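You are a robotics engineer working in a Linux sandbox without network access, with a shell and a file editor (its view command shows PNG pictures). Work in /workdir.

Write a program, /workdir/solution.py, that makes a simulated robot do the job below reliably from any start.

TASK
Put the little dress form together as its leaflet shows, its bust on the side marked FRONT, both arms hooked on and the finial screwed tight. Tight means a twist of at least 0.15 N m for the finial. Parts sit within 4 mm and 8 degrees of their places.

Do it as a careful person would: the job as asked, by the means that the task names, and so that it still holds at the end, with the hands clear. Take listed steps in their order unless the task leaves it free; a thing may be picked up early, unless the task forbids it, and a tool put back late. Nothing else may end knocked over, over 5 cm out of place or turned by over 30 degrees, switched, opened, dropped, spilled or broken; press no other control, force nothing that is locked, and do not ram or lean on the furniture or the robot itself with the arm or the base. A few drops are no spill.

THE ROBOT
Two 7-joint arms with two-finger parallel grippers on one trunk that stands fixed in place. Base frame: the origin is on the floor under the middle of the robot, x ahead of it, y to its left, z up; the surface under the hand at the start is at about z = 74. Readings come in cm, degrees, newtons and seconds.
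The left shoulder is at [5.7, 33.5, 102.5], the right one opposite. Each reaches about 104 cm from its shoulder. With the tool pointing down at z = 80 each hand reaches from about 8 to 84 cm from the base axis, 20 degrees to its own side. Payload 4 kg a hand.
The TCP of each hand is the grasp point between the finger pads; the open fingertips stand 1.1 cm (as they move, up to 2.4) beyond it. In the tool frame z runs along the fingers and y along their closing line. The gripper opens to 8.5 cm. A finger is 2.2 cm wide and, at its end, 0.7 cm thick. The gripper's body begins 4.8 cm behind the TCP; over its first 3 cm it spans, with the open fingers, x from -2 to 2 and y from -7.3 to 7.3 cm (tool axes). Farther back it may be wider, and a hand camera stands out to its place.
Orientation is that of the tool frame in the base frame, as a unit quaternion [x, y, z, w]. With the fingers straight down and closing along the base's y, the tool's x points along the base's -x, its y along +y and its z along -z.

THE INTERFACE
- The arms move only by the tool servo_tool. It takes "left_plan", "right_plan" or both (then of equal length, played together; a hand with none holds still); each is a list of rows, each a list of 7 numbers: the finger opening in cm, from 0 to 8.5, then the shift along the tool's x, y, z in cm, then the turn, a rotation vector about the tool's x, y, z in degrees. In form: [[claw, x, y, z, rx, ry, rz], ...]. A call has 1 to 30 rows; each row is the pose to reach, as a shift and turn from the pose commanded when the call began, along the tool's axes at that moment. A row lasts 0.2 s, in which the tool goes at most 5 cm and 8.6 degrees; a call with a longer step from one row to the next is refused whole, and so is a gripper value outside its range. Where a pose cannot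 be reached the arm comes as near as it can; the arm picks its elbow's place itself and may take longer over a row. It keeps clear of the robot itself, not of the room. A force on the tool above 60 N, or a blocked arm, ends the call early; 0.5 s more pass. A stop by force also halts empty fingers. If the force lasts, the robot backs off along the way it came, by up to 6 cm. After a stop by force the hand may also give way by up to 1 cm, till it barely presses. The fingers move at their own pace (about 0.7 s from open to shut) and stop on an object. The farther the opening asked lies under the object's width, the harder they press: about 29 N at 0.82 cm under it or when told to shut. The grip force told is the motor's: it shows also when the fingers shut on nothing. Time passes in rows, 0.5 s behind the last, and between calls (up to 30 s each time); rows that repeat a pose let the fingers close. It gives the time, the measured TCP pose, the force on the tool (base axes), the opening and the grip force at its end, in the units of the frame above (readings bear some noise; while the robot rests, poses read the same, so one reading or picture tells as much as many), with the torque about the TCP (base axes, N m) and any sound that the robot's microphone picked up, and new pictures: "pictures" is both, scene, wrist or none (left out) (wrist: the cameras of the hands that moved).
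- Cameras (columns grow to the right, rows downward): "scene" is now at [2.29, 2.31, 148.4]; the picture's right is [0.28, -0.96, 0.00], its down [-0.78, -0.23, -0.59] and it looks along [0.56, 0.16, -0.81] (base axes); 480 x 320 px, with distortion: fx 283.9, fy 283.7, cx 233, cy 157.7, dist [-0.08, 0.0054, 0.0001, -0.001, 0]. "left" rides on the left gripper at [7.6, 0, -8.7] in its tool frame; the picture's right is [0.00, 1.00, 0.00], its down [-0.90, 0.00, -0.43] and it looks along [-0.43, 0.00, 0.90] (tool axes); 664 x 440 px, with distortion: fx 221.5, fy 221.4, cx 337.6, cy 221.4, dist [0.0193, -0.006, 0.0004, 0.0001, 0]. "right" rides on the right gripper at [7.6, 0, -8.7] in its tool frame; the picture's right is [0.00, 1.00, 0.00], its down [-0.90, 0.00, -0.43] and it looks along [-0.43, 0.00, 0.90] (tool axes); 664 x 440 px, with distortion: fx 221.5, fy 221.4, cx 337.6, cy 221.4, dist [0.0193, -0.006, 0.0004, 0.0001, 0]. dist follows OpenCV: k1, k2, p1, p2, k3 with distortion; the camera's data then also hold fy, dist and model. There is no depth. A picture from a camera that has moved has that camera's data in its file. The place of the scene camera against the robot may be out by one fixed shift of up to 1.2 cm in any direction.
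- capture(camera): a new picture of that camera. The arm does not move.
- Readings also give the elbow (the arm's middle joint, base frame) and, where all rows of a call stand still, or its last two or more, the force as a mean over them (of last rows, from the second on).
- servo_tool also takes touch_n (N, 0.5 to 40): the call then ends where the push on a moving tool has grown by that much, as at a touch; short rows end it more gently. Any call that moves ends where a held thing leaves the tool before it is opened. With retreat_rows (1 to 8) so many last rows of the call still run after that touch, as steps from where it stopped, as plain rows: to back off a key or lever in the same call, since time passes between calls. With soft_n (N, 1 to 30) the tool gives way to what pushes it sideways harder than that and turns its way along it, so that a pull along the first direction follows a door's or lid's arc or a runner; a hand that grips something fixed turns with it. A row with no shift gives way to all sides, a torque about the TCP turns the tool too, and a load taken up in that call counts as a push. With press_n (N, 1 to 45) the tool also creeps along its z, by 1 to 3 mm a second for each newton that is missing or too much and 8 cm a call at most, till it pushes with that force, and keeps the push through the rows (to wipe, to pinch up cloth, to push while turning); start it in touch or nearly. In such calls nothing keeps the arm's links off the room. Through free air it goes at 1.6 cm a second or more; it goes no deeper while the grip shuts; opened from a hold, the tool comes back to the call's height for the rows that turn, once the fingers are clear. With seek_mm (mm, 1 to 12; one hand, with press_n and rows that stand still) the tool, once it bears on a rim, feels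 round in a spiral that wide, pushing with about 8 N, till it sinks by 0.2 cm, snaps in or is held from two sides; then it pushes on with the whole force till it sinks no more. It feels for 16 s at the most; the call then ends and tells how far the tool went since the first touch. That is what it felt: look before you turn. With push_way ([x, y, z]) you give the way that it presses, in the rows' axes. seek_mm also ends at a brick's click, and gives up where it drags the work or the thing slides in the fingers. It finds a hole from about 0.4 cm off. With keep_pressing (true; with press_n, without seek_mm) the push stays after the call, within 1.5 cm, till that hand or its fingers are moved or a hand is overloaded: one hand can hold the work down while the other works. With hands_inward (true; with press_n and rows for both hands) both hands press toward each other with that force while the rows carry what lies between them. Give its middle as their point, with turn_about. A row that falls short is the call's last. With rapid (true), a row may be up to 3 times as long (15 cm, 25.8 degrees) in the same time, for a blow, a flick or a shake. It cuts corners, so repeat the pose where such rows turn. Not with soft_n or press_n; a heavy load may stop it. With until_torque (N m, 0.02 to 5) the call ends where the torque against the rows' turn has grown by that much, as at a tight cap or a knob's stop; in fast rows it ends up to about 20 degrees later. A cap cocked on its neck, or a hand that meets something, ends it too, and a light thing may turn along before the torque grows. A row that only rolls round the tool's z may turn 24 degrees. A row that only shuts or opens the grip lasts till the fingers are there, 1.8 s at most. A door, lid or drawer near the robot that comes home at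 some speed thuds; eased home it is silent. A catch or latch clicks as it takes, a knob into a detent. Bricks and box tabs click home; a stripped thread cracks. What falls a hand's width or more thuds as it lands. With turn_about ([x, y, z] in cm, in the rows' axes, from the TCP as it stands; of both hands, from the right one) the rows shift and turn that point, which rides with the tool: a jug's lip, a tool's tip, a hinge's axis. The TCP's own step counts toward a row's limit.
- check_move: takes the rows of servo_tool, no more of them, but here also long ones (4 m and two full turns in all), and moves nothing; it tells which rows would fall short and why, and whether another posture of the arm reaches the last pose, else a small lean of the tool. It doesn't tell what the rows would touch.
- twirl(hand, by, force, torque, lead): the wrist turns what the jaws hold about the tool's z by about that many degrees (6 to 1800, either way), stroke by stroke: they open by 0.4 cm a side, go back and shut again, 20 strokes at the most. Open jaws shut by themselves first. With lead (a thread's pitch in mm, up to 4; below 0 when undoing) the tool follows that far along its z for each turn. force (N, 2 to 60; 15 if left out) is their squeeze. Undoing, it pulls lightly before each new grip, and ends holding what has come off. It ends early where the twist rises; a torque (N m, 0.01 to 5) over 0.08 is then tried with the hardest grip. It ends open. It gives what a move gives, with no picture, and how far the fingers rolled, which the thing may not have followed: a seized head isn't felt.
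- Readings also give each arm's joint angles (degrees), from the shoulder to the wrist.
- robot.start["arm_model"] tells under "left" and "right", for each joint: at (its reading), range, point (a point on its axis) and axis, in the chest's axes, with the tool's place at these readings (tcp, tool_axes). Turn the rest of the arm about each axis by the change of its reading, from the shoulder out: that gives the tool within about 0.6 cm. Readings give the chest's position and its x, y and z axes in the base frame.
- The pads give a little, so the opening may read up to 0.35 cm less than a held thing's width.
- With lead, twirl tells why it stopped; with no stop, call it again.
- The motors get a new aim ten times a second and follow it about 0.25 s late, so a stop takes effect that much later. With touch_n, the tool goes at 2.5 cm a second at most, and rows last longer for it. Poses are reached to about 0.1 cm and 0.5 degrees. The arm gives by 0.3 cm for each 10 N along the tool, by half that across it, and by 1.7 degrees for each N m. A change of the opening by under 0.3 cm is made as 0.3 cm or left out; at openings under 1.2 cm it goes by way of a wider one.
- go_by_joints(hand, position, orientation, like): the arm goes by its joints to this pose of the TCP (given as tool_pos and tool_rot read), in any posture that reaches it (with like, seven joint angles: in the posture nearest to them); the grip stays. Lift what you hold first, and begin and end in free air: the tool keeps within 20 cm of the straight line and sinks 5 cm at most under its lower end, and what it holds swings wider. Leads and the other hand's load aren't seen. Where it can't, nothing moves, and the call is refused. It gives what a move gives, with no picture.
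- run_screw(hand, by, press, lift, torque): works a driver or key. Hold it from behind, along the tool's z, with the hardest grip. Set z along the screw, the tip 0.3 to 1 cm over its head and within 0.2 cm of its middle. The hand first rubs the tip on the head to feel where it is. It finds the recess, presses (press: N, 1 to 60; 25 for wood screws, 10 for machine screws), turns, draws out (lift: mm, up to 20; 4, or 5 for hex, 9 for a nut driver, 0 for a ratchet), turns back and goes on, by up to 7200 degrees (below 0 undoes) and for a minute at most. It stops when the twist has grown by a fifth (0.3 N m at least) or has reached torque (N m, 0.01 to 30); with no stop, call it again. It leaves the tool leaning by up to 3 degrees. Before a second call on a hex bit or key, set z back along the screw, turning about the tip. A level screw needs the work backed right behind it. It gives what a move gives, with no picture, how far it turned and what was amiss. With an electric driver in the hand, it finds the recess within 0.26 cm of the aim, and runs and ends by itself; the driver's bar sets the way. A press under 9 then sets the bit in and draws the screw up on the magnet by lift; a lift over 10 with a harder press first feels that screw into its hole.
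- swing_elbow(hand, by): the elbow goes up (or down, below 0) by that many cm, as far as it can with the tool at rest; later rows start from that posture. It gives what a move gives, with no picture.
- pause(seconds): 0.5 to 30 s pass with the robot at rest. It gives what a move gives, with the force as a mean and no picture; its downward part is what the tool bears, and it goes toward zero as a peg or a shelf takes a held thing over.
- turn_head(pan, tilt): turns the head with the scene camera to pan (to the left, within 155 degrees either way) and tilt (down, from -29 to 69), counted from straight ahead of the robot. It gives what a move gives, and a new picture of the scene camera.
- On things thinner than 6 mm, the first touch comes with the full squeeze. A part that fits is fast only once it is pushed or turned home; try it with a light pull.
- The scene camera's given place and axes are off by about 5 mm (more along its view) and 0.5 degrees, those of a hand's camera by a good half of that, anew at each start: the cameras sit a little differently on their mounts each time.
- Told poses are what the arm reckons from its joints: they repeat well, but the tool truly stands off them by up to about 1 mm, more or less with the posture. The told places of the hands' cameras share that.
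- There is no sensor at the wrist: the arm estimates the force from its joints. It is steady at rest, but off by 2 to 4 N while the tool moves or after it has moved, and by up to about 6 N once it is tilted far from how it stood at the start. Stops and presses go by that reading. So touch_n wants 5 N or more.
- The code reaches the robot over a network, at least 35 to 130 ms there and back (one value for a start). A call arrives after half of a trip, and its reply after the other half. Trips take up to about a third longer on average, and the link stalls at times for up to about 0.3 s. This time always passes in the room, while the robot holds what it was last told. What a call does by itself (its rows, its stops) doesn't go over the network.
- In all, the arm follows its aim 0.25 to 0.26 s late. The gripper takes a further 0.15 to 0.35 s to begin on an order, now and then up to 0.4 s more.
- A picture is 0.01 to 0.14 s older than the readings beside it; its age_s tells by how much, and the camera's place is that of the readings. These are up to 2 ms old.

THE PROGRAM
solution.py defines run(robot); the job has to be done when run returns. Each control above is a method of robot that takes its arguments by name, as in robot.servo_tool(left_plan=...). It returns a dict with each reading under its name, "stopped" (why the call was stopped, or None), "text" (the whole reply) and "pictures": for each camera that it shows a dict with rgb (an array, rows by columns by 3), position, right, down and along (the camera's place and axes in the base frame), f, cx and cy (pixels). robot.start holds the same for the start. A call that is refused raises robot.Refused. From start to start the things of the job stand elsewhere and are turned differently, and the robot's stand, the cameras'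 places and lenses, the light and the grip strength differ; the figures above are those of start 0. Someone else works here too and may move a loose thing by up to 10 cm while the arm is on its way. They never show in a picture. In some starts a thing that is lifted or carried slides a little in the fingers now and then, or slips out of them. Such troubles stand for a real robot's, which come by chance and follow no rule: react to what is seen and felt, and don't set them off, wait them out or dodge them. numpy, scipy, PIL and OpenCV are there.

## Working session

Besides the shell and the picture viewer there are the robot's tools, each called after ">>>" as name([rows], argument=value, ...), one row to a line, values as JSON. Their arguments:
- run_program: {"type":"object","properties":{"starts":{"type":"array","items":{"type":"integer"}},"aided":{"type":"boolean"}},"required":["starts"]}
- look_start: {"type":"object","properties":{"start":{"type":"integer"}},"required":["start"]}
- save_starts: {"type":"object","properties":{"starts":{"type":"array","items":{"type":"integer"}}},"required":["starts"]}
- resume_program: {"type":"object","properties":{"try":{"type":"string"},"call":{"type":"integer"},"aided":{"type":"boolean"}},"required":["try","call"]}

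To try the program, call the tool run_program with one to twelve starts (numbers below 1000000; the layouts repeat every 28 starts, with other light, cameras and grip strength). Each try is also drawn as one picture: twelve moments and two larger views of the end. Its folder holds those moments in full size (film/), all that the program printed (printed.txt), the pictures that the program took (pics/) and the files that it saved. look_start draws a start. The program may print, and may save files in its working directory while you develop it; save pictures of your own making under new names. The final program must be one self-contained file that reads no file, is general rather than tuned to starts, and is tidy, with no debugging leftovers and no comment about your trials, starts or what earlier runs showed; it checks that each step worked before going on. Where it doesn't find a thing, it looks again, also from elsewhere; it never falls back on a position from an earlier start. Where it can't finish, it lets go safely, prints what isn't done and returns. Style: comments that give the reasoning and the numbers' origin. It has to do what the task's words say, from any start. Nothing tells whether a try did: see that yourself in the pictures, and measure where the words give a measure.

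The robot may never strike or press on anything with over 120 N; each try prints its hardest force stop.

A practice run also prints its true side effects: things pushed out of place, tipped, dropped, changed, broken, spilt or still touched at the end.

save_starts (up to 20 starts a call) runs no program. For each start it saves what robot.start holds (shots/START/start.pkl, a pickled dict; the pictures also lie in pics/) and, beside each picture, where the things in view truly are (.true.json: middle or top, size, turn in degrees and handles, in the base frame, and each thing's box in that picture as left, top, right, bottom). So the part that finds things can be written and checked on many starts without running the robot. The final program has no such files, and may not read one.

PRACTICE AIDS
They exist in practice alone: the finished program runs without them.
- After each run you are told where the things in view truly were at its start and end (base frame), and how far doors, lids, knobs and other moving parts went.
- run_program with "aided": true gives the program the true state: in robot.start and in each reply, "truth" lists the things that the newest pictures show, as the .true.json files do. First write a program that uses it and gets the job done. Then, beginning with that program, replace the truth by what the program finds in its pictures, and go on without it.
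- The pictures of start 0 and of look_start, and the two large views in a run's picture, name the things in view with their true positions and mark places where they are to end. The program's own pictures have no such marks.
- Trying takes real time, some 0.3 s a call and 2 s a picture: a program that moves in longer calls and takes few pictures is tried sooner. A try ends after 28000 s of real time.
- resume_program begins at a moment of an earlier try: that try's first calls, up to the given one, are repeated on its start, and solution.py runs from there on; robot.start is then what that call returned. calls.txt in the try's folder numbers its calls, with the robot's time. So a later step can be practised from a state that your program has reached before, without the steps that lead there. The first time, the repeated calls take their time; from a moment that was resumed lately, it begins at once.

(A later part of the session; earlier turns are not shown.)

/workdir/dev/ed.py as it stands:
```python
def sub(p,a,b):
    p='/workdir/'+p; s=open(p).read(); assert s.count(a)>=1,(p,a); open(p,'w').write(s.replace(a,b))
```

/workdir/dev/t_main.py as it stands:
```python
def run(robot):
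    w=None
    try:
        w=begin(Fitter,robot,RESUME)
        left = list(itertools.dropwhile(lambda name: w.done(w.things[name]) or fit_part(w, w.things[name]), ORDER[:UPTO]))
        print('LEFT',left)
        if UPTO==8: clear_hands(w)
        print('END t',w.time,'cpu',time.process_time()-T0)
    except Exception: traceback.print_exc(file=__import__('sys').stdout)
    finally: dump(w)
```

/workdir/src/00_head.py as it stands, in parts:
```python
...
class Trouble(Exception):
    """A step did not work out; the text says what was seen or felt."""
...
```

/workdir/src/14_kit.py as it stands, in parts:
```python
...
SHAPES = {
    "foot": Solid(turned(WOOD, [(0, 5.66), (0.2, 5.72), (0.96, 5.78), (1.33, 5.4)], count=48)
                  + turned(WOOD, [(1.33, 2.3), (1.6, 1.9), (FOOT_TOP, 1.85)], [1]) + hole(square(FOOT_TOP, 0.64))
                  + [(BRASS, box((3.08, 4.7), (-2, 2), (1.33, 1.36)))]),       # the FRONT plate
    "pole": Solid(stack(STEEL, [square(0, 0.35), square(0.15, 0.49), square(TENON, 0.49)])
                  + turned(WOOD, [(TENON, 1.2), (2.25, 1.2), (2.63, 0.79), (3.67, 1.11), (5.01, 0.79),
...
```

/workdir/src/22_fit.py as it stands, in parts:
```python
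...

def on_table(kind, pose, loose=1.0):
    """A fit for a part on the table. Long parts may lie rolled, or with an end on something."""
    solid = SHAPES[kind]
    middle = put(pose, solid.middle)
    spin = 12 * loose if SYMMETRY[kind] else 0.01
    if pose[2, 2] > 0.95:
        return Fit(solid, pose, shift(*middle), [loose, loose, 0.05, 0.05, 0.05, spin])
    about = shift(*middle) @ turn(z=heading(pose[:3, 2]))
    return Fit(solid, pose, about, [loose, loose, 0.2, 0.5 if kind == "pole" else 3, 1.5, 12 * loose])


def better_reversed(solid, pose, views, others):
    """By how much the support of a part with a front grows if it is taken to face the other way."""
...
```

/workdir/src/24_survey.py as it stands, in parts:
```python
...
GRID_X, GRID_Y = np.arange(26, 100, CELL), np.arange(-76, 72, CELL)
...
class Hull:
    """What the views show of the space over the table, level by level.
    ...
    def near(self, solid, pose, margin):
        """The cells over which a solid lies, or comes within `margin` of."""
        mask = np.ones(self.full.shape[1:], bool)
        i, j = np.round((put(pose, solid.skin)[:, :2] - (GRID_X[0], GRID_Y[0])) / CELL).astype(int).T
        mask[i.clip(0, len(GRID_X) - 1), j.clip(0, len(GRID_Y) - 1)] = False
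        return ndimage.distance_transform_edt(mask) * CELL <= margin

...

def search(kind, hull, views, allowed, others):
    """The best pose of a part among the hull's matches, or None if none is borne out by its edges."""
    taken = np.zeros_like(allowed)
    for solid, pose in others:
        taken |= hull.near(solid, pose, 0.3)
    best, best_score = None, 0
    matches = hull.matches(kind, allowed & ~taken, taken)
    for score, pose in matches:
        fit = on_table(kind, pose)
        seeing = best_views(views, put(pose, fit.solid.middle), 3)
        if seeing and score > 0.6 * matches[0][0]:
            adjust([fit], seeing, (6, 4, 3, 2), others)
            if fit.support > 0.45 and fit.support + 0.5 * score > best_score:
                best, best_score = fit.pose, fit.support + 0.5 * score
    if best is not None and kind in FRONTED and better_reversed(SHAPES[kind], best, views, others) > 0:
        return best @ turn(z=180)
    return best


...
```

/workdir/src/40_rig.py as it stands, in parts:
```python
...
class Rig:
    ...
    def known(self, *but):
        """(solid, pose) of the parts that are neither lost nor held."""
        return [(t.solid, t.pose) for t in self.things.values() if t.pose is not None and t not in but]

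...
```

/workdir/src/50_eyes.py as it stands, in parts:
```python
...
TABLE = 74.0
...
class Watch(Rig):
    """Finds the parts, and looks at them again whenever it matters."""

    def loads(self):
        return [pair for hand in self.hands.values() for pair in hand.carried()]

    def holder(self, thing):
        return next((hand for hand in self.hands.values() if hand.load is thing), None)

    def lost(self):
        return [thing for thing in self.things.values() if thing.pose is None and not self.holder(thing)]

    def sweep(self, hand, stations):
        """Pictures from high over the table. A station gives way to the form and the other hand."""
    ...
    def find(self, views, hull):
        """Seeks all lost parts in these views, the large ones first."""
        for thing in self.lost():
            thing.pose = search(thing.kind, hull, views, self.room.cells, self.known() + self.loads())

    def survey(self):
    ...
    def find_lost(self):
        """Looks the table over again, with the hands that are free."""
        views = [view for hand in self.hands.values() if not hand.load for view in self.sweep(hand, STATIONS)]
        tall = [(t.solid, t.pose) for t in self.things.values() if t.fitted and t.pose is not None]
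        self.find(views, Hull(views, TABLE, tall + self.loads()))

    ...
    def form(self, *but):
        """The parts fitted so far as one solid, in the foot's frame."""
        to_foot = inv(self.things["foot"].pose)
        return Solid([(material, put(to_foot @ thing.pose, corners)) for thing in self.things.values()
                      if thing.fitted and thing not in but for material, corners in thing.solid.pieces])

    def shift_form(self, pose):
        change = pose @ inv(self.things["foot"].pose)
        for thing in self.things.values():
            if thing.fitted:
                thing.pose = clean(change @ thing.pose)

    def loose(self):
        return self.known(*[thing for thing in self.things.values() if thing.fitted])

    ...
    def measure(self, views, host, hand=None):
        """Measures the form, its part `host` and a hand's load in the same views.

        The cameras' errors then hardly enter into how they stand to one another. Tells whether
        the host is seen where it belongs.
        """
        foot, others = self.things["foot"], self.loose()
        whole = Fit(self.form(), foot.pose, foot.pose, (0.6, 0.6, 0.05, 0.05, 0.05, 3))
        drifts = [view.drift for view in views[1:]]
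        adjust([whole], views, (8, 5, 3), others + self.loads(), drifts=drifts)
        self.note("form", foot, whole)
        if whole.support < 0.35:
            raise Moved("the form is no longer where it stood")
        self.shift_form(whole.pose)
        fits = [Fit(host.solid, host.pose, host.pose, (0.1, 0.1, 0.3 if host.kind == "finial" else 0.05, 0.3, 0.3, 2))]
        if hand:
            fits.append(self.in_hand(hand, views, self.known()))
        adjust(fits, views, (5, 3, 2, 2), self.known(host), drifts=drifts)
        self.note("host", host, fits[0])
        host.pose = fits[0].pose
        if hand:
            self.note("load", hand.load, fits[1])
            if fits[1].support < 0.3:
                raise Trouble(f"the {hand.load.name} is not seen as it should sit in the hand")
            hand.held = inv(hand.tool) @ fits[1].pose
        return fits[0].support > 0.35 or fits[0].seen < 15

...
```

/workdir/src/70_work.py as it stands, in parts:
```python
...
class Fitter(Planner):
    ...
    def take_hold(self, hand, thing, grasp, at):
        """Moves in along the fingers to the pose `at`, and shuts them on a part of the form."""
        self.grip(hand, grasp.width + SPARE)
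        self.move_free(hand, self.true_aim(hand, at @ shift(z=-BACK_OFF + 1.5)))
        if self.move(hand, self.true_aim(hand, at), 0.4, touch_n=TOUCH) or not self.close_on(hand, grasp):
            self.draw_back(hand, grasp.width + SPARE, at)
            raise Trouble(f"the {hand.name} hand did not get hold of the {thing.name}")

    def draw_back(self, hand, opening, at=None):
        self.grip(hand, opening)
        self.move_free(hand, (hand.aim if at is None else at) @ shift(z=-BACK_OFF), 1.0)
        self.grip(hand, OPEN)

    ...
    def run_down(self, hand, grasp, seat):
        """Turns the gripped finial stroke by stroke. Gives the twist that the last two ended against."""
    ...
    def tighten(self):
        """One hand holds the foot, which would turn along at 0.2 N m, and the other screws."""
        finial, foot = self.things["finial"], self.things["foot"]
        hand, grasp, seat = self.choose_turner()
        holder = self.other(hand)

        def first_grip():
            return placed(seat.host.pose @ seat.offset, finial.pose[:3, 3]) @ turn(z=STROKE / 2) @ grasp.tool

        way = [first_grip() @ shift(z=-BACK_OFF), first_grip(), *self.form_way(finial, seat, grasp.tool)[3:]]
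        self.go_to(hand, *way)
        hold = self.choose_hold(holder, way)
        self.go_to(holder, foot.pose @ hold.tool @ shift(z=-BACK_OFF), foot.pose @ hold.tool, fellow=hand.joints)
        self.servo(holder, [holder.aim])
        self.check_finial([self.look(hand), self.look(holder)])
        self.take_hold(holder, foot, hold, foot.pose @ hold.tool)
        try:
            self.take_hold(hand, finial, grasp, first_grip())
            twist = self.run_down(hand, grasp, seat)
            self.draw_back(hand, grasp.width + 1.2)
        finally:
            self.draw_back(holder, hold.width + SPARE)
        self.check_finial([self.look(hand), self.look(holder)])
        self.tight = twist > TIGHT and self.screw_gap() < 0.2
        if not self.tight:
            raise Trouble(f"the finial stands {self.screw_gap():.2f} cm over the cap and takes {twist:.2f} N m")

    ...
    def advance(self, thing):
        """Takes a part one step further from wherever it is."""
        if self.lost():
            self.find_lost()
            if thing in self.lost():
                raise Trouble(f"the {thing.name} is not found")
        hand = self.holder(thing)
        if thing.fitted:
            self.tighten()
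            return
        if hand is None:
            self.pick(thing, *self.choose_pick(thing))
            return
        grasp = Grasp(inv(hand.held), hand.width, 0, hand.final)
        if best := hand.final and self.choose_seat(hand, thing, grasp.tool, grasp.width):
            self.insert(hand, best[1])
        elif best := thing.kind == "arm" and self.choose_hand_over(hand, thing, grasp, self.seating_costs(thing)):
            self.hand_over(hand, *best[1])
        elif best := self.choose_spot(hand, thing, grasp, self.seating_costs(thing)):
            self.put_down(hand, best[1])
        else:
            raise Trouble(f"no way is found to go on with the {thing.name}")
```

>>> resume_program(try="013_start12", call=457, aided=true)

```text
start 12: the program ran to its end; ended at 1422 s after 157 calls; force stops 0; side effects: none; picture: runs/019_start12/film.png
truly, at the start (base frame, cm): square pole middle [43.4, 15.4, 75.3], turned -52.0 degrees; hip section middle [76.0, 12.6, 76.3], turned -81.0 degrees; waist section middle [74.6, -0.9, 75.3], turned -77.0 degrees; bust section middle [47.8, -1.1, 78.0], turned 110.0 degrees; padded arm middle [51.0, -12.4, 74.7], turned -66.0 degrees; padded arm middle [66.1, -15.6, 74.7], turned -84.0 degrees; neck cap middle [60.9, 13.8, 74.5], turned -131.0 degrees; finial middle [65.0, -28.1, 75.4], turned 154.0 degrees; dress form foot middle [63.5, 0.0, 75.3], turned -90.0 degrees; pole holder middle [69.5, 25.0, 75.1], turned -90.0 degrees; broken gear middle [59.5, -40.5, 74.6], turned -90.0 degrees; crank middle [66.5, -54.2, 81.7], turned -90.0 degrees
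truly, at the end (base frame, cm): square pole middle [63.5, 0.0, 86.4], turned 85.0 degrees; hip section middle [63.5, 0.0, 83.3], turned 85.0 degrees; waist section middle [63.5, 0.0, 86.9], turned 86.0 degrees; bust section middle [63.2, 0.0, 92.2], turned -96.0 degrees; padded arm middle [63.0, -4.6, 89.5], turned -96.0 degrees; padded arm middle [64.0, 4.6, 89.5], turned 84.0 degrees; neck cap middle [63.5, -0.1, 96.7], turned -106.0 degrees; finial middle [63.5, 0.0, 98.6], turned 143.0 degrees; broken gear middle [59.5, -40.5, 74.6], turned -90.0 degrees; crank middle [66.5, -54.2, 81.7], turned -90.0 degrees; pole holder middle [69.5, 25.0, 75.1], turned -90.0 degrees
0.0 tilt 0
  [492|v9] host finial: sup 0.82/82 ch [-0.    0.03 -0.04 -0.01  0.   -0.02] [63.52  0.   99.25] tilt 0.1 yaw 27.5 | err [0.02 0.   0.05] true yaw 132.0 tilt 0
== state 492: finial
[492 t=1130 cpu=6] tighten
[492 t=1130 cpu=7] go_to left <[ 61.6  -0.6 106.9] head 17 tilt 15 cam up>
[492 t=1130 cpu=7] park right
[497 t=1143 cpu=8] go_to right <[57.   0.3 80.5] head -3 tilt 62 cam up>
  [503|v11] form foot: sup 0.60/825 ch [ 0.08 -0.02  0.01 -0.    0.01  0.04] [63.41 -0.01 75.34] tilt 0.1 yaw 177.0 | err [-0.09 -0.01  0.04] true yaw -90.0 tilt 0
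  [503|v11] host finial: sup 0.82/36 ch [-0.02 -0.01 -0.02  0.   -0.    0.01] [63.42  0.01 99.23] tilt 0.1 yaw 27.6 | err [-0.08  0.01  0.03] true yaw 132.0 tilt 0
   grip force [35.0, 35.1]  [513] twist finial: 0.1 0.53
   grip force [34.8, 34.8]  [517] twist finial: -0.01 0.5
   grip force [34.8, 34.6]  [521] twist finial: 0.0 0.47
   grip force [34.9, 34.8]  [525] twist finial: 0.08 0.44
   grip force [35.2, 34.5]  [529] twist finial: 0.11 0.41
   grip force [35.4, 34.4]  [533] twist finial: 0.02 0.39
   grip force [35.2, 34.7]  [537] twist finial: 0.02 0.36
   grip force [34.7, 34.4]  [541] twist finial: 0.03 0.33
   grip force [34.5, 34.7]  [545] twist finial: -0.03 0.3
   grip force [34.7, 34.6]  [549] twist finial: 0.11 0.28
   grip force [34.7, 34.8]  [553] twist finial: 0.04 0.25
   grip force [34.9, 34.1]  [557] twist finial: -0.01 0.22
   grip force [35.0, 34.7]  [561] twist finial: 0.01 0.19
   grip force [34.9, 35.0]  [565] twist finial: -0.02 0.16
   grip force [35.1, 34.9]  [569] twist finial: 0.04 0.14
   grip force [34.7, 34.1]  [573] twist finial: 0.01 0.11
   grip force [34.7, 35.0]  [577] twist finial: 0.03 0.08
   grip force [35.4, 34.8]  [581] twist finial: 0.01 0.05
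   grip force [34.7, 34.6]  [585] twist finial: 0.01 0.03
   grip force [34.6, 35.4]  [589] twist finial: -0.01 0.0
   grip force [34.7, 34.4]  [593] twist finial: 0.0 0.0
   grip force [35.0, 34.6]  [597] twist finial: 0.24 0.0
   grip force [35.0, 35.0]  [601] twist finial: 0.37 0.0
  [609|v13] form foot: sup 0.60/847 ch [-0.04  0.01 -0.   -0.    0.01 -1.82] [63.45 -0.02 75.34] tilt 0.1 yaw 175.2 | err [-0.05 -0.02  0.04] true yaw -93.0 tilt 0
  [609|v13] host finial: sup 0.78/37 ch [-0.    0.04  0.03 -0.01  0.    0.  ] [63.47  0.03 98.71] tilt 0.1 yaw -19.2 | err [-0.03  0.03  0.11] true yaw 143.0 tilt 0
LEFT []
[609 t=1406 cpu=10] park left
[611 t=1412 cpu=11] park right
END t 1422.1 cpu 11.403792568
== end state 614
```

View /workdir/runs/019_start12/film.png

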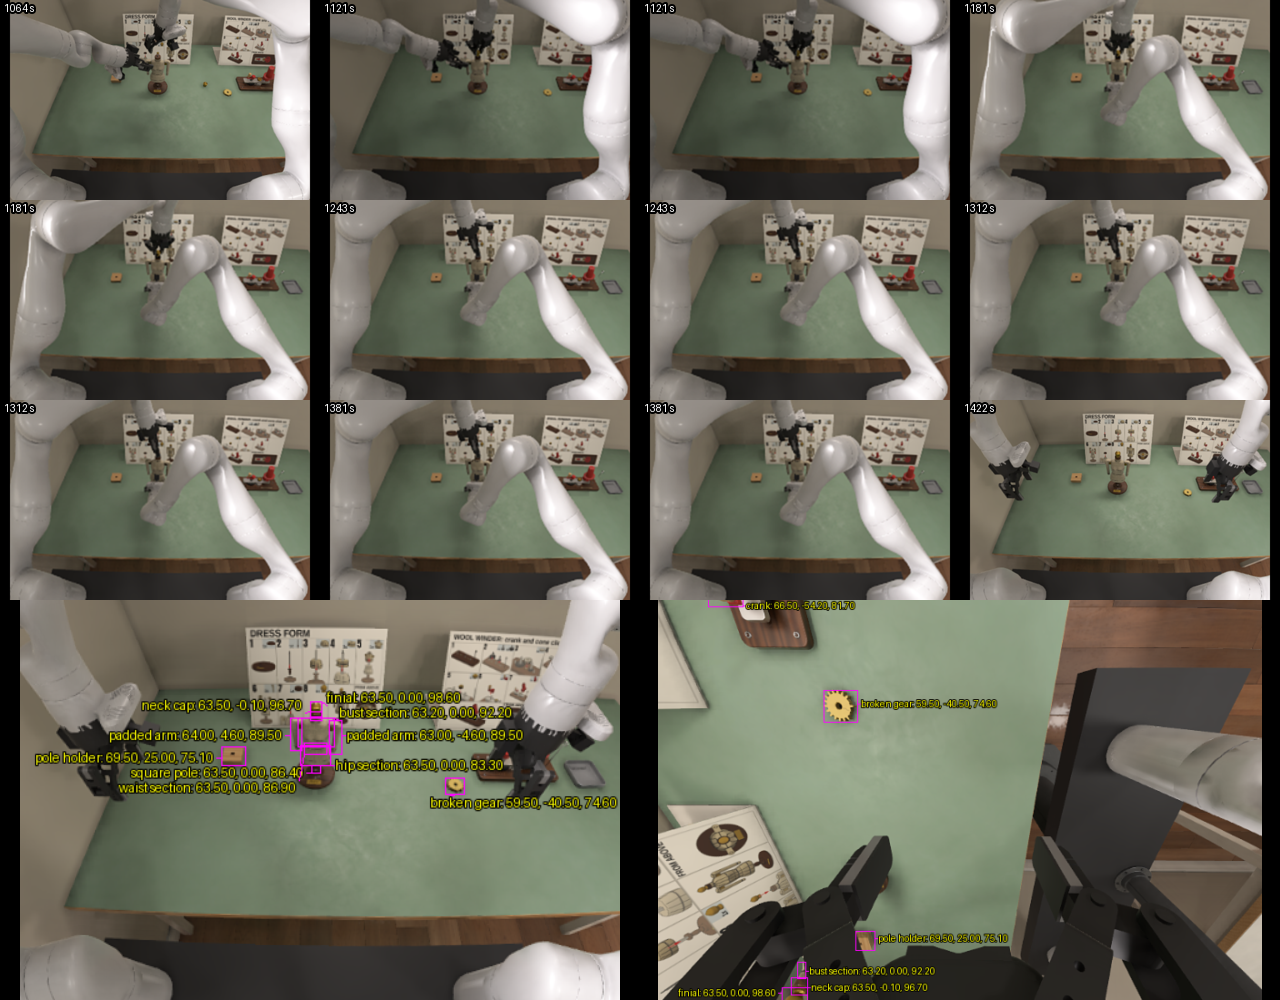

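```bash
cd /workdir; grep -v "in hand\|form foot\|go_to\|twist" runs/019_start12/printed.txt | cut -c1-220; ls runs/019_start12; nproc; free -g
```

```text
== state 457: finial
[457 t=0 cpu=1] pick finial right G(w2.45 c0.0 True)
  [463|v0] recheck finial: sup 0.84/40 ch [-0.14  0.01 -0.    0.    0.   -0.  ] [ 64.94 -28.1   75.39] tilt 0.0 yaw 0.0 | err [-0.06 -0.   -0.01] true yaw 154.0 tilt 0
== state 469: finial
[469 t=1091 cpu=2] insert right Seat(pole -150)
[469 t=1091 cpu=2] park left
  [480|v3] host pole: sup 0.18/8 ch [-0.01 -0.    0.    0.01 -0.02 -0.  ] [63.63  0.01 86.39] tilt 0.1 yaw 178.7 | err [ 0.13  0.01 -0.01] true yaw 89.0 tilt 0
  [480|v3] load finial: sup 0.87/73 ch [-0.04 -0.    0.05  0.02 -0.   -0.  ] [ 63.64  -0.02 101.97] tilt 0.3 yaw 29.3 | err [ 0.04 -0.02  0.07] true yaw -177.0 tilt 2
  [480] miss finial: [-0.04  0.05 -1.83] [1.83 0.56]
  [483|v5] host pole: sup 0.10/7 ch [-0.   -0.    0.    0.01 -0.01 -0.  ] [63.62  0.   86.39] tilt 0.1 yaw 178.7 | err [ 0.12  0.   -0.01] true yaw 89.0 tilt 0
  [483|v5] load finial: sup 0.81/72 ch [-0.    0.   -0.01  0.07  0.67 -0.  ] [ 63.58   0.03 100.22] tilt 0.9 yaw 28.7 | err [-0.02  0.03  0.12] true yaw -178.0 tilt 1
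  [483] miss finial: [ 0.01 -0.03 -0.07] [0.08 0.88]
  [487|v7] host pole: sup 0.00/4 ch [ 0.  0. -0. -0.  0. -0.] [63.6  -0.04 86.4 ] tilt 0.1 yaw 177.5 | err [-0.   -0.04 -0.  ] true yaw 88.0 tilt 0
  [487|v7] load finial: sup 0.75/82 ch [ 0.01  0.   -0.02  0.14  0.45 -0.  ] [63.6  0.  99.3] tilt 1.3 yaw -21.3 | err [-0.   0.   0.1] true yaw 132.0 tilt 0
  [487] lowered finial: 0.02 [-0.7  1.4  5.7]
  [492|v9] host finial: sup 0.82/82 ch [-0.    0.03 -0.04 -0.01  0.   -0.02] [63.52  0.   99.25] tilt 0.1 yaw 27.5 | err [0.02 0.   0.05] true yaw 132.0 tilt 0
== state 492: finial
[492 t=1130 cpu=6] tighten
[492 t=1130 cpu=7] park right
  [503|v11] host finial: sup 0.82/36 ch [-0.02 -0.01 -0.02  0.   -0.    0.01] [63.42  0.01 99.23] tilt 0.1 yaw 27.6 | err [-0.08  0.01  0.03] true yaw 132.0 tilt 0
  [609|v13] host finial: sup 0.78/37 ch [-0.    0.04  0.03 -0.01  0.    0.  ] [63.47  0.03 98.71] tilt 0.1 yaw -19.2 | err [-0.03  0.03  0.11] true yaw 143.0 tilt 0
LEFT []
[609 t=1406 cpu=10] park left
[611 t=1412 cpu=11] park right
END t 1422.1 cpu 11.403792568
== end state 614
calls.txt
film
film.png
log.pkl
pics
printed.txt
solution.py
2
               total        used        free      shared  buff/cache   available
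Mem:               3           0           3           0           0           3
Swap:              0           0           0
```

```bash
cd /workdir; head -5 runs/019_start12/calls.txt | cut -c1-250; python3 - <<'E'
import re,collections
L=open('runs/019_start12/calls.txt').read().splitlines()
print(len(L)); print(L[100][:300]); print(L[-1][:300])
E
```

```text
1 4.7 s servo_tool
2 9.8 s go_by_joints
3 11.0 s servo_tool
4 11.2 s capture
5 16.4 s go_by_joints
614
101 230.3 s go_by_joints
614 1422.1 s go_by_joints
```

```bash
cd /workdir; python3 - <<'E'
import re,collections
L=[l.split() for l in open('runs/019_start12/calls.txt').read().splitlines()]
t=0; S=collections.defaultdict(list)
for n,ts,_,k in L:
    S[k].append(float(ts)-t); t=float(ts)
for k,v in S.items(): print(k,len(v),round(sum(v)),round(sum(v)/len(v),2), sorted(round(x) for x in v)[-15:])
E
grep "^\[" runs/013_start12/printed.txt | grep -v go_to | cut -c1-100 | head -60;  grep "^\[" runs/012_start12/printed.txt | grep -v go_to | cut -c1-100 | head -60
```

```text
servo_tool 321 816 2.54 [5, 6, 6, 7, 7, 7, 7, 7, 7, 7, 8, 8, 14, 15, 31]
go_by_joints 170 588 3.46 [6, 6, 6, 6, 6, 6, 6, 6, 7, 7, 8, 8, 8, 9, 9]
capture 123 18 0.15 [0, 0, 0, 0, 0, 0, 0, 0, 0, 0, 0, 0, 0, 0, 1]
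[285 t=0 cpu=1] insert left Seat(pole 0)
[309 t=731 cpu=10] pick arm 1 right G(w1.55 c0.0 False)
[310 t=734 cpu=10] park left
[323 t=762 cpu=12] hand_over right <[49.  0. 85.] head 90 tilt 40 cam down> G(w1.8 c0.0 True)
[341 t=797 cpu=14] park right
[342 t=802 cpu=15] insert left Seat(bust 180)
[361 t=842 cpu=21] pick arm 2 left G(w1.55 c0.0 False)
[362 t=846 cpu=21] park right
[377 t=887 cpu=27] hand_over left <[49.  0. 85.] head -90 tilt 40 cam down> G(w1.8 c0.0 True)
[394 t=918 cpu=31] park left
[395 t=922 cpu=31] insert right Seat(bust 0)
[418 t=972 cpu=38] pick cap right G(w2.8 c0.0 True)
[419 t=976 cpu=38] park left
[433 t=1011 cpu=45] insert right Seat(pole -150)
[13 t=26 cpu=5] park left
[28 t=53 cpu=6] park right
[30 t=57 cpu=96] pick pole right G(w1.0 c0.0 True)
[42 t=111 cpu=97] insert right Seat(foot 180)
[72 t=170 cpu=110] pick hip left G(w5.3 c0.7 False)
[84 t=199 cpu=114] put_down left <[51. 28. 74.] head 0 tilt 180 cam down>
[85 t=203 cpu=115] find_lost
[98 t=224 cpu=117] park left
[114 t=251 cpu=120] park right
[116 t=256 cpu=133] pick hip left G(w5.3 c0.0 False)
[127 t=289 cpu=136] put_down left <[44. 14. 74.] head 0 tilt 180 cam down>
[135 t=310 cpu=137] pick hip right G(w5.3 c0.0 True)
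[136 t=312 cpu=137] park left
[149 t=337 cpu=139] insert right Seat(pole 0)
[172 t=400 cpu=151] pick waist left G(w4.4 c0.0 True)
[180 t=423 cpu=157] find_lost
[196 t=456 cpu=161] park left
[213 t=489 cpu=164] park right
[215 t=494 cpu=178] pick waist right G(w4.4 c0.7 False)
[227 t=528 cpu=180] put_down right <[44. 14. 74.] head 0 tilt 180 cam down>
[237 t=553 cpu=185] pick waist right G(w4.4 c0.0 True)
[238 t=556 cpu=185] park left
[250 t=579 cpu=188] insert right Seat(pole 0)
[272 t=634 cpu=203] pick bust left G(w2.65 c0.3 True)
[273 t=643 cpu=203] park right
[285 t=669 cpu=205] insert left Seat(pole 0)
[316 t=745 cpu=222] pick arm 1 right G(w1.55 c0.0 False)
[317 t=748 cpu=222] park left
[331 t=777 cpu=224] hand_over right <[49.  0. 85.] head 90 tilt 40 cam down> G(w1.8 c0.0 True)
[349 t=814 cpu=229] park right
[350 t=819 cpu=230] insert left Seat(bust 180)
```

```bash
cd /workdir; python3 - <<'E'
exec(open('dev/ed.py').read())
sub('src/22_fit.py','''def on_table(kind, pose, loose=1.0):
    """A fit for a part on the table. Long parts may lie rolled, or with an end on something."""
    solid = SHAPES[kind]
''','''def on_table(kind, pose, loose=1.0, solid=None):
    """A fit for a part on the table. Long parts may lie rolled, or with an end on something."""
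    solid = solid or SHAPES[kind]
''')
sub('src/24_survey.py','''def search(kind, hull, views, allowed, others):
    """The best pose of a part among the hull's matches, or None if none is borne out by its edges."""
    taken = np.zeros_like(allowed)
    for solid, pose in others:
        taken |= hull.near(solid, pose, 0.3)
''','''def search(kind, solid, hull, views, allowed, others):
    """The best pose of a part among the hull's matches, or None if none is borne out by its edges."""
    taken = np.zeros_like(allowed)
    for other in others:
        taken |= hull.near(*other, 0.3)
''')
sub('src/24_survey.py','fit = on_table(kind, pose)\n','fit = on_table(kind, pose, solid=solid)\n')
sub('src/24_survey.py','better_reversed(SHAPES[kind], best','better_reversed(solid, best')
sub('src/50_eyes.py','''    """Finds the parts, and looks at them again whenever it matters."""

''','''    """Finds the parts, and looks at them again whenever it matters."""

    astray = False      # the form has been moved, and is not found again yet

''')
sub('src/50_eyes.py','''            thing.pose = search(thing.kind, hull, views, self.room.cells, self.known() + self.loads())
''','''            thing.pose = search(thing.kind, thing.solid, hull, views, self.room.cells, self.known() + self.loads())

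    def find_form(self, views):
        """Seeks the form, which was moved, in these views."""
        cells = self.room.cells & (np.hypot(*np.meshgrid(*(np.array((GRID_X, GRID_Y), object) - self.things["foot"].pose[:2, 3]), indexing="ij")) < 14)
        pose = search("foot", self.form(), Hull(views, TABLE, self.loads()), views, cells, self.loose() + self.loads())
        self.astray = pose is None
        if pose is not None:
            self.shift_form(pose)
''')
sub('src/50_eyes.py','''        cells = self.room.cells & (np.hypot(*np.meshgrid(*(np.array((GRID_X, GRID_Y), object) - self.things["foot"].pose[:2, 3]), indexing="ij")) < 14)
''','''        x, y, _ = self.things["foot"].middle
        cells = self.room.cells & (np.hypot(GRID_X[:, None] - x, GRID_Y - y) < 14)
''')
sub('src/50_eyes.py','''        tall = [(t.solid, t.pose) for t in self.things.values() if t.fitted and t.pose is not None]
''','''        if self.astray:
            self.find_form(views)
        tall = [(t.solid, t.pose) for t in self.things.values() if t.fitted and t.pose is not None]
''')
sub('src/50_eyes.py','''        if whole.support < 0.35:
            raise''','''        if whole.support < 0.35:
            self.find_form(views)
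            raise''')
sub('src/70_work.py','''        if self.lost():
            self.find_lost()
            if thing in self.lost():
                raise Trouble(f"the {thing.name} is not found")
''','''        if self.lost() or self.astray:
            self.find_lost()
            if thing in self.lost():
                raise Trouble(f"the {thing.name} is not found")
            if self.astray or self.things["foot"] in self.lost():
                raise Trouble("the foot is not found")
''')
sub('src/70_work.py','''            self.take_hold(hand, finial, grasp, first_grip())
            twist = self.run_down(hand, grasp, seat)
            self.draw_back(hand, grasp.width + 1.2)
        finally:
''','''            self.take_hold(hand, finial, grasp, first_grip())
            try:
                twist = self.run_down(hand, grasp, seat)
            finally:
                self.draw_back(hand, grasp.width + 1.2)
        finally:
''')
E
./mk.sh t_main.py "RESUME=None;UPTO=8"
```

```text
(no output)
```

>>> run_program(starts=[16,11], aided=true)

```text
start 16: the program ran to its end; ended at 395 s after 175 calls; force stops 0; side effects: none; picture: runs/020_start16/film.png
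truly, at the start (base frame, cm): square pole middle [71.1, 9.2, 75.3], turned -77.0 degrees; hip section middle [52.2, 3.7, 76.3], turned 148.0 degrees; waist section middle [64.2, 24.7, 75.3], turned -125.0 degrees; bust section middle [79.4, -18.7, 78.0], turned 66.0 degrees; padded arm middle [52.2, -4.8, 74.7], turned -84.0 degrees; padded arm middle [55.6, -21.8, 74.7], turned -97.0 degrees; neck cap middle [56.6, 13.3, 74.5], turned 175.0 degrees; finial middle [63.0, -30.3, 75.4], turned -161.0 degrees; dress form foot middle [68.5, 0.0, 75.3], turned -90.0 degrees; broken gear middle [64.5, -40.5, 74.6], turned -90.0 degrees; pole holder middle [74.5, 25.0, 75.1], turned -90.0 degrees
truly, at the end (base frame, cm): square pole middle [68.5, 0.0, 86.4], turned -1.0 degrees; hip section middle [68.6, 0.0, 83.3], turned -91.0 degrees; waist section middle [44.0, 7.0, 75.3], turned -150.0 degrees; bust section middle [79.4, -18.7, 78.0], turned 66.0 degrees; padded arm middle [52.2, -4.8, 74.7], turned -84.0 degrees; padded arm middle [55.6, -21.8, 74.7], turned -97.0 degrees; neck cap middle [56.6, 13.3, 74.5], turned 175.0 degrees; finial middle [63.0, -30.3, 75.4], turned -161.0 degrees; broken gear middle [64.5, -40.5, 74.6], turned -90.0 degrees
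_by_joints was refused: it found no way there; nothing moved.
== state 154: waist
[154 t=354 cpu=148] insert left Seat(pole 0)
[154 t=354 cpu=148] go_to left <[ 68.5   0.5 103.3] head -90 tilt 47 cam down>
Trouble: go_by_joints was refused: it found no way there; nothing moved.
== state 154: waist
[154 t=354 cpu=150] insert left Seat(pole 0)
[154 t=354 cpu=150] go_to left <[ 68.5   0.5 103.3] head -90 tilt 47 cam down>
Trouble: go_by_joints was refused: it found no way there; nothing moved.
== state 154: waist
[154 t=354 cpu=152] insert left Seat(pole 0)
[154 t=354 cpu=152] go_to left <[ 68.5   0.5 103.3] head -90 tilt 47 cam down>
Trouble: go_by_joints was refused: it found no way there; nothing moved.
== state 154: waist
[154 t=354 cpu=153] insert left Seat(pole 0)
[154 t=354 cpu=153] go_to left <[ 68.5   0.5 103.3] head -90 tilt 47 cam down>
Trouble: go_by_joints was refused: it found no way there; nothing moved.
== state 154: waist
[154 t=354 cpu=155] insert left Seat(pole 0)
[154 t=354 cpu=155] go_to left <[ 68.5   0.5 103.3] head -90 tilt 47 cam down>
Trouble: go_by_joints was refused: it found no way there; nothing moved.
== state 154: waist
[154 t=354 cpu=157] insert left Seat(pole 0)
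[154 t=354 cpu=157] go_to left <[ 68.5   0.5 103.3] head -90 tilt 47 cam down>
Trouble: go_by_joints was refused: it found no way there; nothing moved.
== state 154: waist
[154 t=354 cpu=159] insert left Seat(pole 0)
[154 t=354 cpu=159] go_to left <[ 68.5   0.5 103.3] head -90 tilt 47 cam down>
Trouble: go_by_joints was refused: it found no way there; nothing moved.
== state 154: waist
[154 t=354 cpu=160] insert left Seat(pole 0)
[154 t=354 cpu=160] go_to left <[ 68.5   0.5 103.3] head -90 tilt 47 cam down>
Trouble: go_by_joints was refused: it found no way there; nothing moved.
== state 154: waist
[154 t=354 cpu=162] insert left Seat(pole 0)
[154 t=354 cpu=162] go_to left <[ 68.5   0.5 103.3] head -90 tilt 47 cam down>
Trouble: go_by_joints was refused: it found no way there; nothing moved.
LEFT ['waist', 'bust', 'arm 1', 'arm 2', 'cap', 'finial']
[154 t=354 cpu=164] put_down left <[44.  7. 74.] head 0 tilt 180 cam down>
[154 t=354 cpu=164] go_to left <[43.6  6.7 81.7] head 30 tilt 47 cam down>
  [162|v41] recheck waist: sup 0.86/136 ch [-0.04 -0.03 -0.03 -0.    0.    0.14] [43.97  6.95 75.35] tilt 0.3 yaw -59.7 | err [-0.03 -0.05  0.05] true yaw -150.0 tilt 0
[162 t=388 cpu=165] park left
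[165 t=395 cpu=165] park right
END t 394.7 cpu 165.295958612
== end state 165

start 11: the program ran to its end; ended at 529 s after 240 calls; force stops 0; side effects: none; picture: runs/020_start11/film.png
truly, at the start (base frame, cm): square pole middle [75.0, 2.8, 75.7], turned -44.0 degrees; hip section middle [54.6, 18.4, 76.3], turned -93.0 degrees; waist section middle [56.7, 6.1, 75.3], turned -67.0 degrees; bust section middle [56.5, -7.0, 78.0], turned -111.0 degrees; padded arm middle [54.5, -18.1, 74.7], turned -62.0 degrees; padded arm middle [63.0, -30.1, 74.7], turned -93.0 degrees; neck cap middle [73.5, 21.8, 74.5], turned -35.0 degrees; finial middle [77.2, -29.0, 75.4], turned -152.0 degrees; dress form foot middle [68.5, -10.0, 75.3], turned -90.0 degrees
truly, at the end (base frame, cm): square pole middle [68.5, -10.0, 86.4], turned 89.0 degrees; hip section middle [68.5, -10.0, 83.3], turned -92.0 degrees; waist section middle [68.5, -10.0, 86.9], turned -91.0 degrees; bust section middle [68.3, -10.0, 92.2], turned -91.0 degrees; padded arm middle [68.6, -5.2, 89.5], turned 90.0 degrees; padded arm middle [63.0, -30.1, 74.7], turned -93.0 degrees; neck cap middle [73.5, 21.8, 74.5], turned -35.0 degrees; finial middle [77.2, -29.0, 75.4], turned -152.0 degrees; broken gear middle [64.5, -50.5, 74.6], turned -90.0 degrees
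.82/157 ch [ 0.03 -0.01  0.04  0.01  0.18 -0.03] [68.55 -5.21 93.5 ] tilt 0.3 yaw -0.5 | err [-0.05  0.09 -0.  ] true yaw 89.0 tilt 0
  [224|v54] host bust: sup 0.74/284 ch [ 0.01  0.   -0.   -0.02 -0.01  0.19] [68.23 -9.98 92.2 ] tilt 0.1 yaw 179.5 | err [-0.07  0.02 -0.  ] true yaw -91.0 tilt 0
  [224|v54] load arm 1: sup 0.83/155 ch [ 0.01 -0.01  0.04 -0.06  0.17 -0.03] [68.56 -5.22 93.49] tilt 0.3 yaw -0.5 | err [-0.04  0.08 -0.01] true yaw 89.0 tilt 0
  [224] miss arm 1: [-0.03  0.07 -1.85] [1.86 0.21]
  [227|v56] form foot: sup 0.79/509 ch [-0.02 -0.03 -0.01  0.    0.   -0.08] [68.54 -9.99 75.31] tilt 0.0 yaw 179.3 | err [0.04 0.01 0.01] true yaw -90.0 tilt 0
  [227|v56] in hand arm 1: sup 0.85/147 ch [ 0.04 -0.01  0.02 -0.13 -0.1   0.01] [68.55 -5.07 91.62] tilt 0.2 yaw -0.5 | err [-0.05  0.13  0.02] true yaw 89.0 tilt 0
  [227|v56] host bust: sup 0.75/305 ch [ 0.   -0.   -0.    0.02 -0.02  0.1 ] [68.25 -9.95 92.18] tilt 0.1 yaw 179.5 | err [-0.05  0.05 -0.02] true yaw -91.0 tilt 0
  [227|v56] load arm 1: sup 0.85/147 ch [ 0.04 -0.01  0.02 -0.19 -0.1   0.01] [68.56 -5.07 91.62] tilt 0.2 yaw -0.5 | err [-0.04  0.13  0.02] true yaw 89.0 tilt 0
  [227] miss arm 1: [-0.   -0.01  0.01] [0.01 0.31]
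  [229] lowered arm 1: -0.04 [1.9 1.1 9.8]
  [234|v58] form foot: sup 0.82/651 ch [ 0.03  0.04 -0.01  0.   -0.    0.15] [ 68.51 -10.02  75.3 ] tilt 0.0 yaw 179.4 | err [ 0.01 -0.02 -0.  ] true yaw -90.0 tilt 0
  [234|v58] host arm 1: sup 0.89/111 ch [ 0.01 -0.03  0.   -0.14 -0.01  0.1 ] [68.51 -5.18 89.55] tilt 0.2 yaw -0.3 | err [-0.09  0.02  0.05] true yaw 90.0 tilt 1
== state 234: arm 2
Trouble: no way is found to take the arm 2.
== state 234: arm 2
Trouble: no way is found to take the arm 2.
== state 234: arm 2
Trouble: no way is found to take the arm 2.
== state 234: arm 2
Trouble: no way is found to take the arm 2.
== state 234: arm 2
Trouble: no way is found to take the arm 2.
== state 234: arm 2
Trouble: no way is found to take the arm 2.
== state 234: arm 2
Trouble: no way is found to take the arm 2.
== state 234: arm 2
Trouble: no way is found to take the arm 2.
== state 234: arm 2
Trouble: no way is found to take the arm 2.
== state 234: arm 2
Trouble: no way is found to take the arm 2.
== state 234: arm 2
Trouble: no way is found to take the arm 2.
== state 234: arm 2
Trouble: no way is found to take the arm 2.
LEFT ['arm 2', 'cap', 'finial']
[234 t=509 cpu=167] park left
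[236 t=519 cpu=167] park right
END t 529.4 cpu 168.010492278
== end state 240
```

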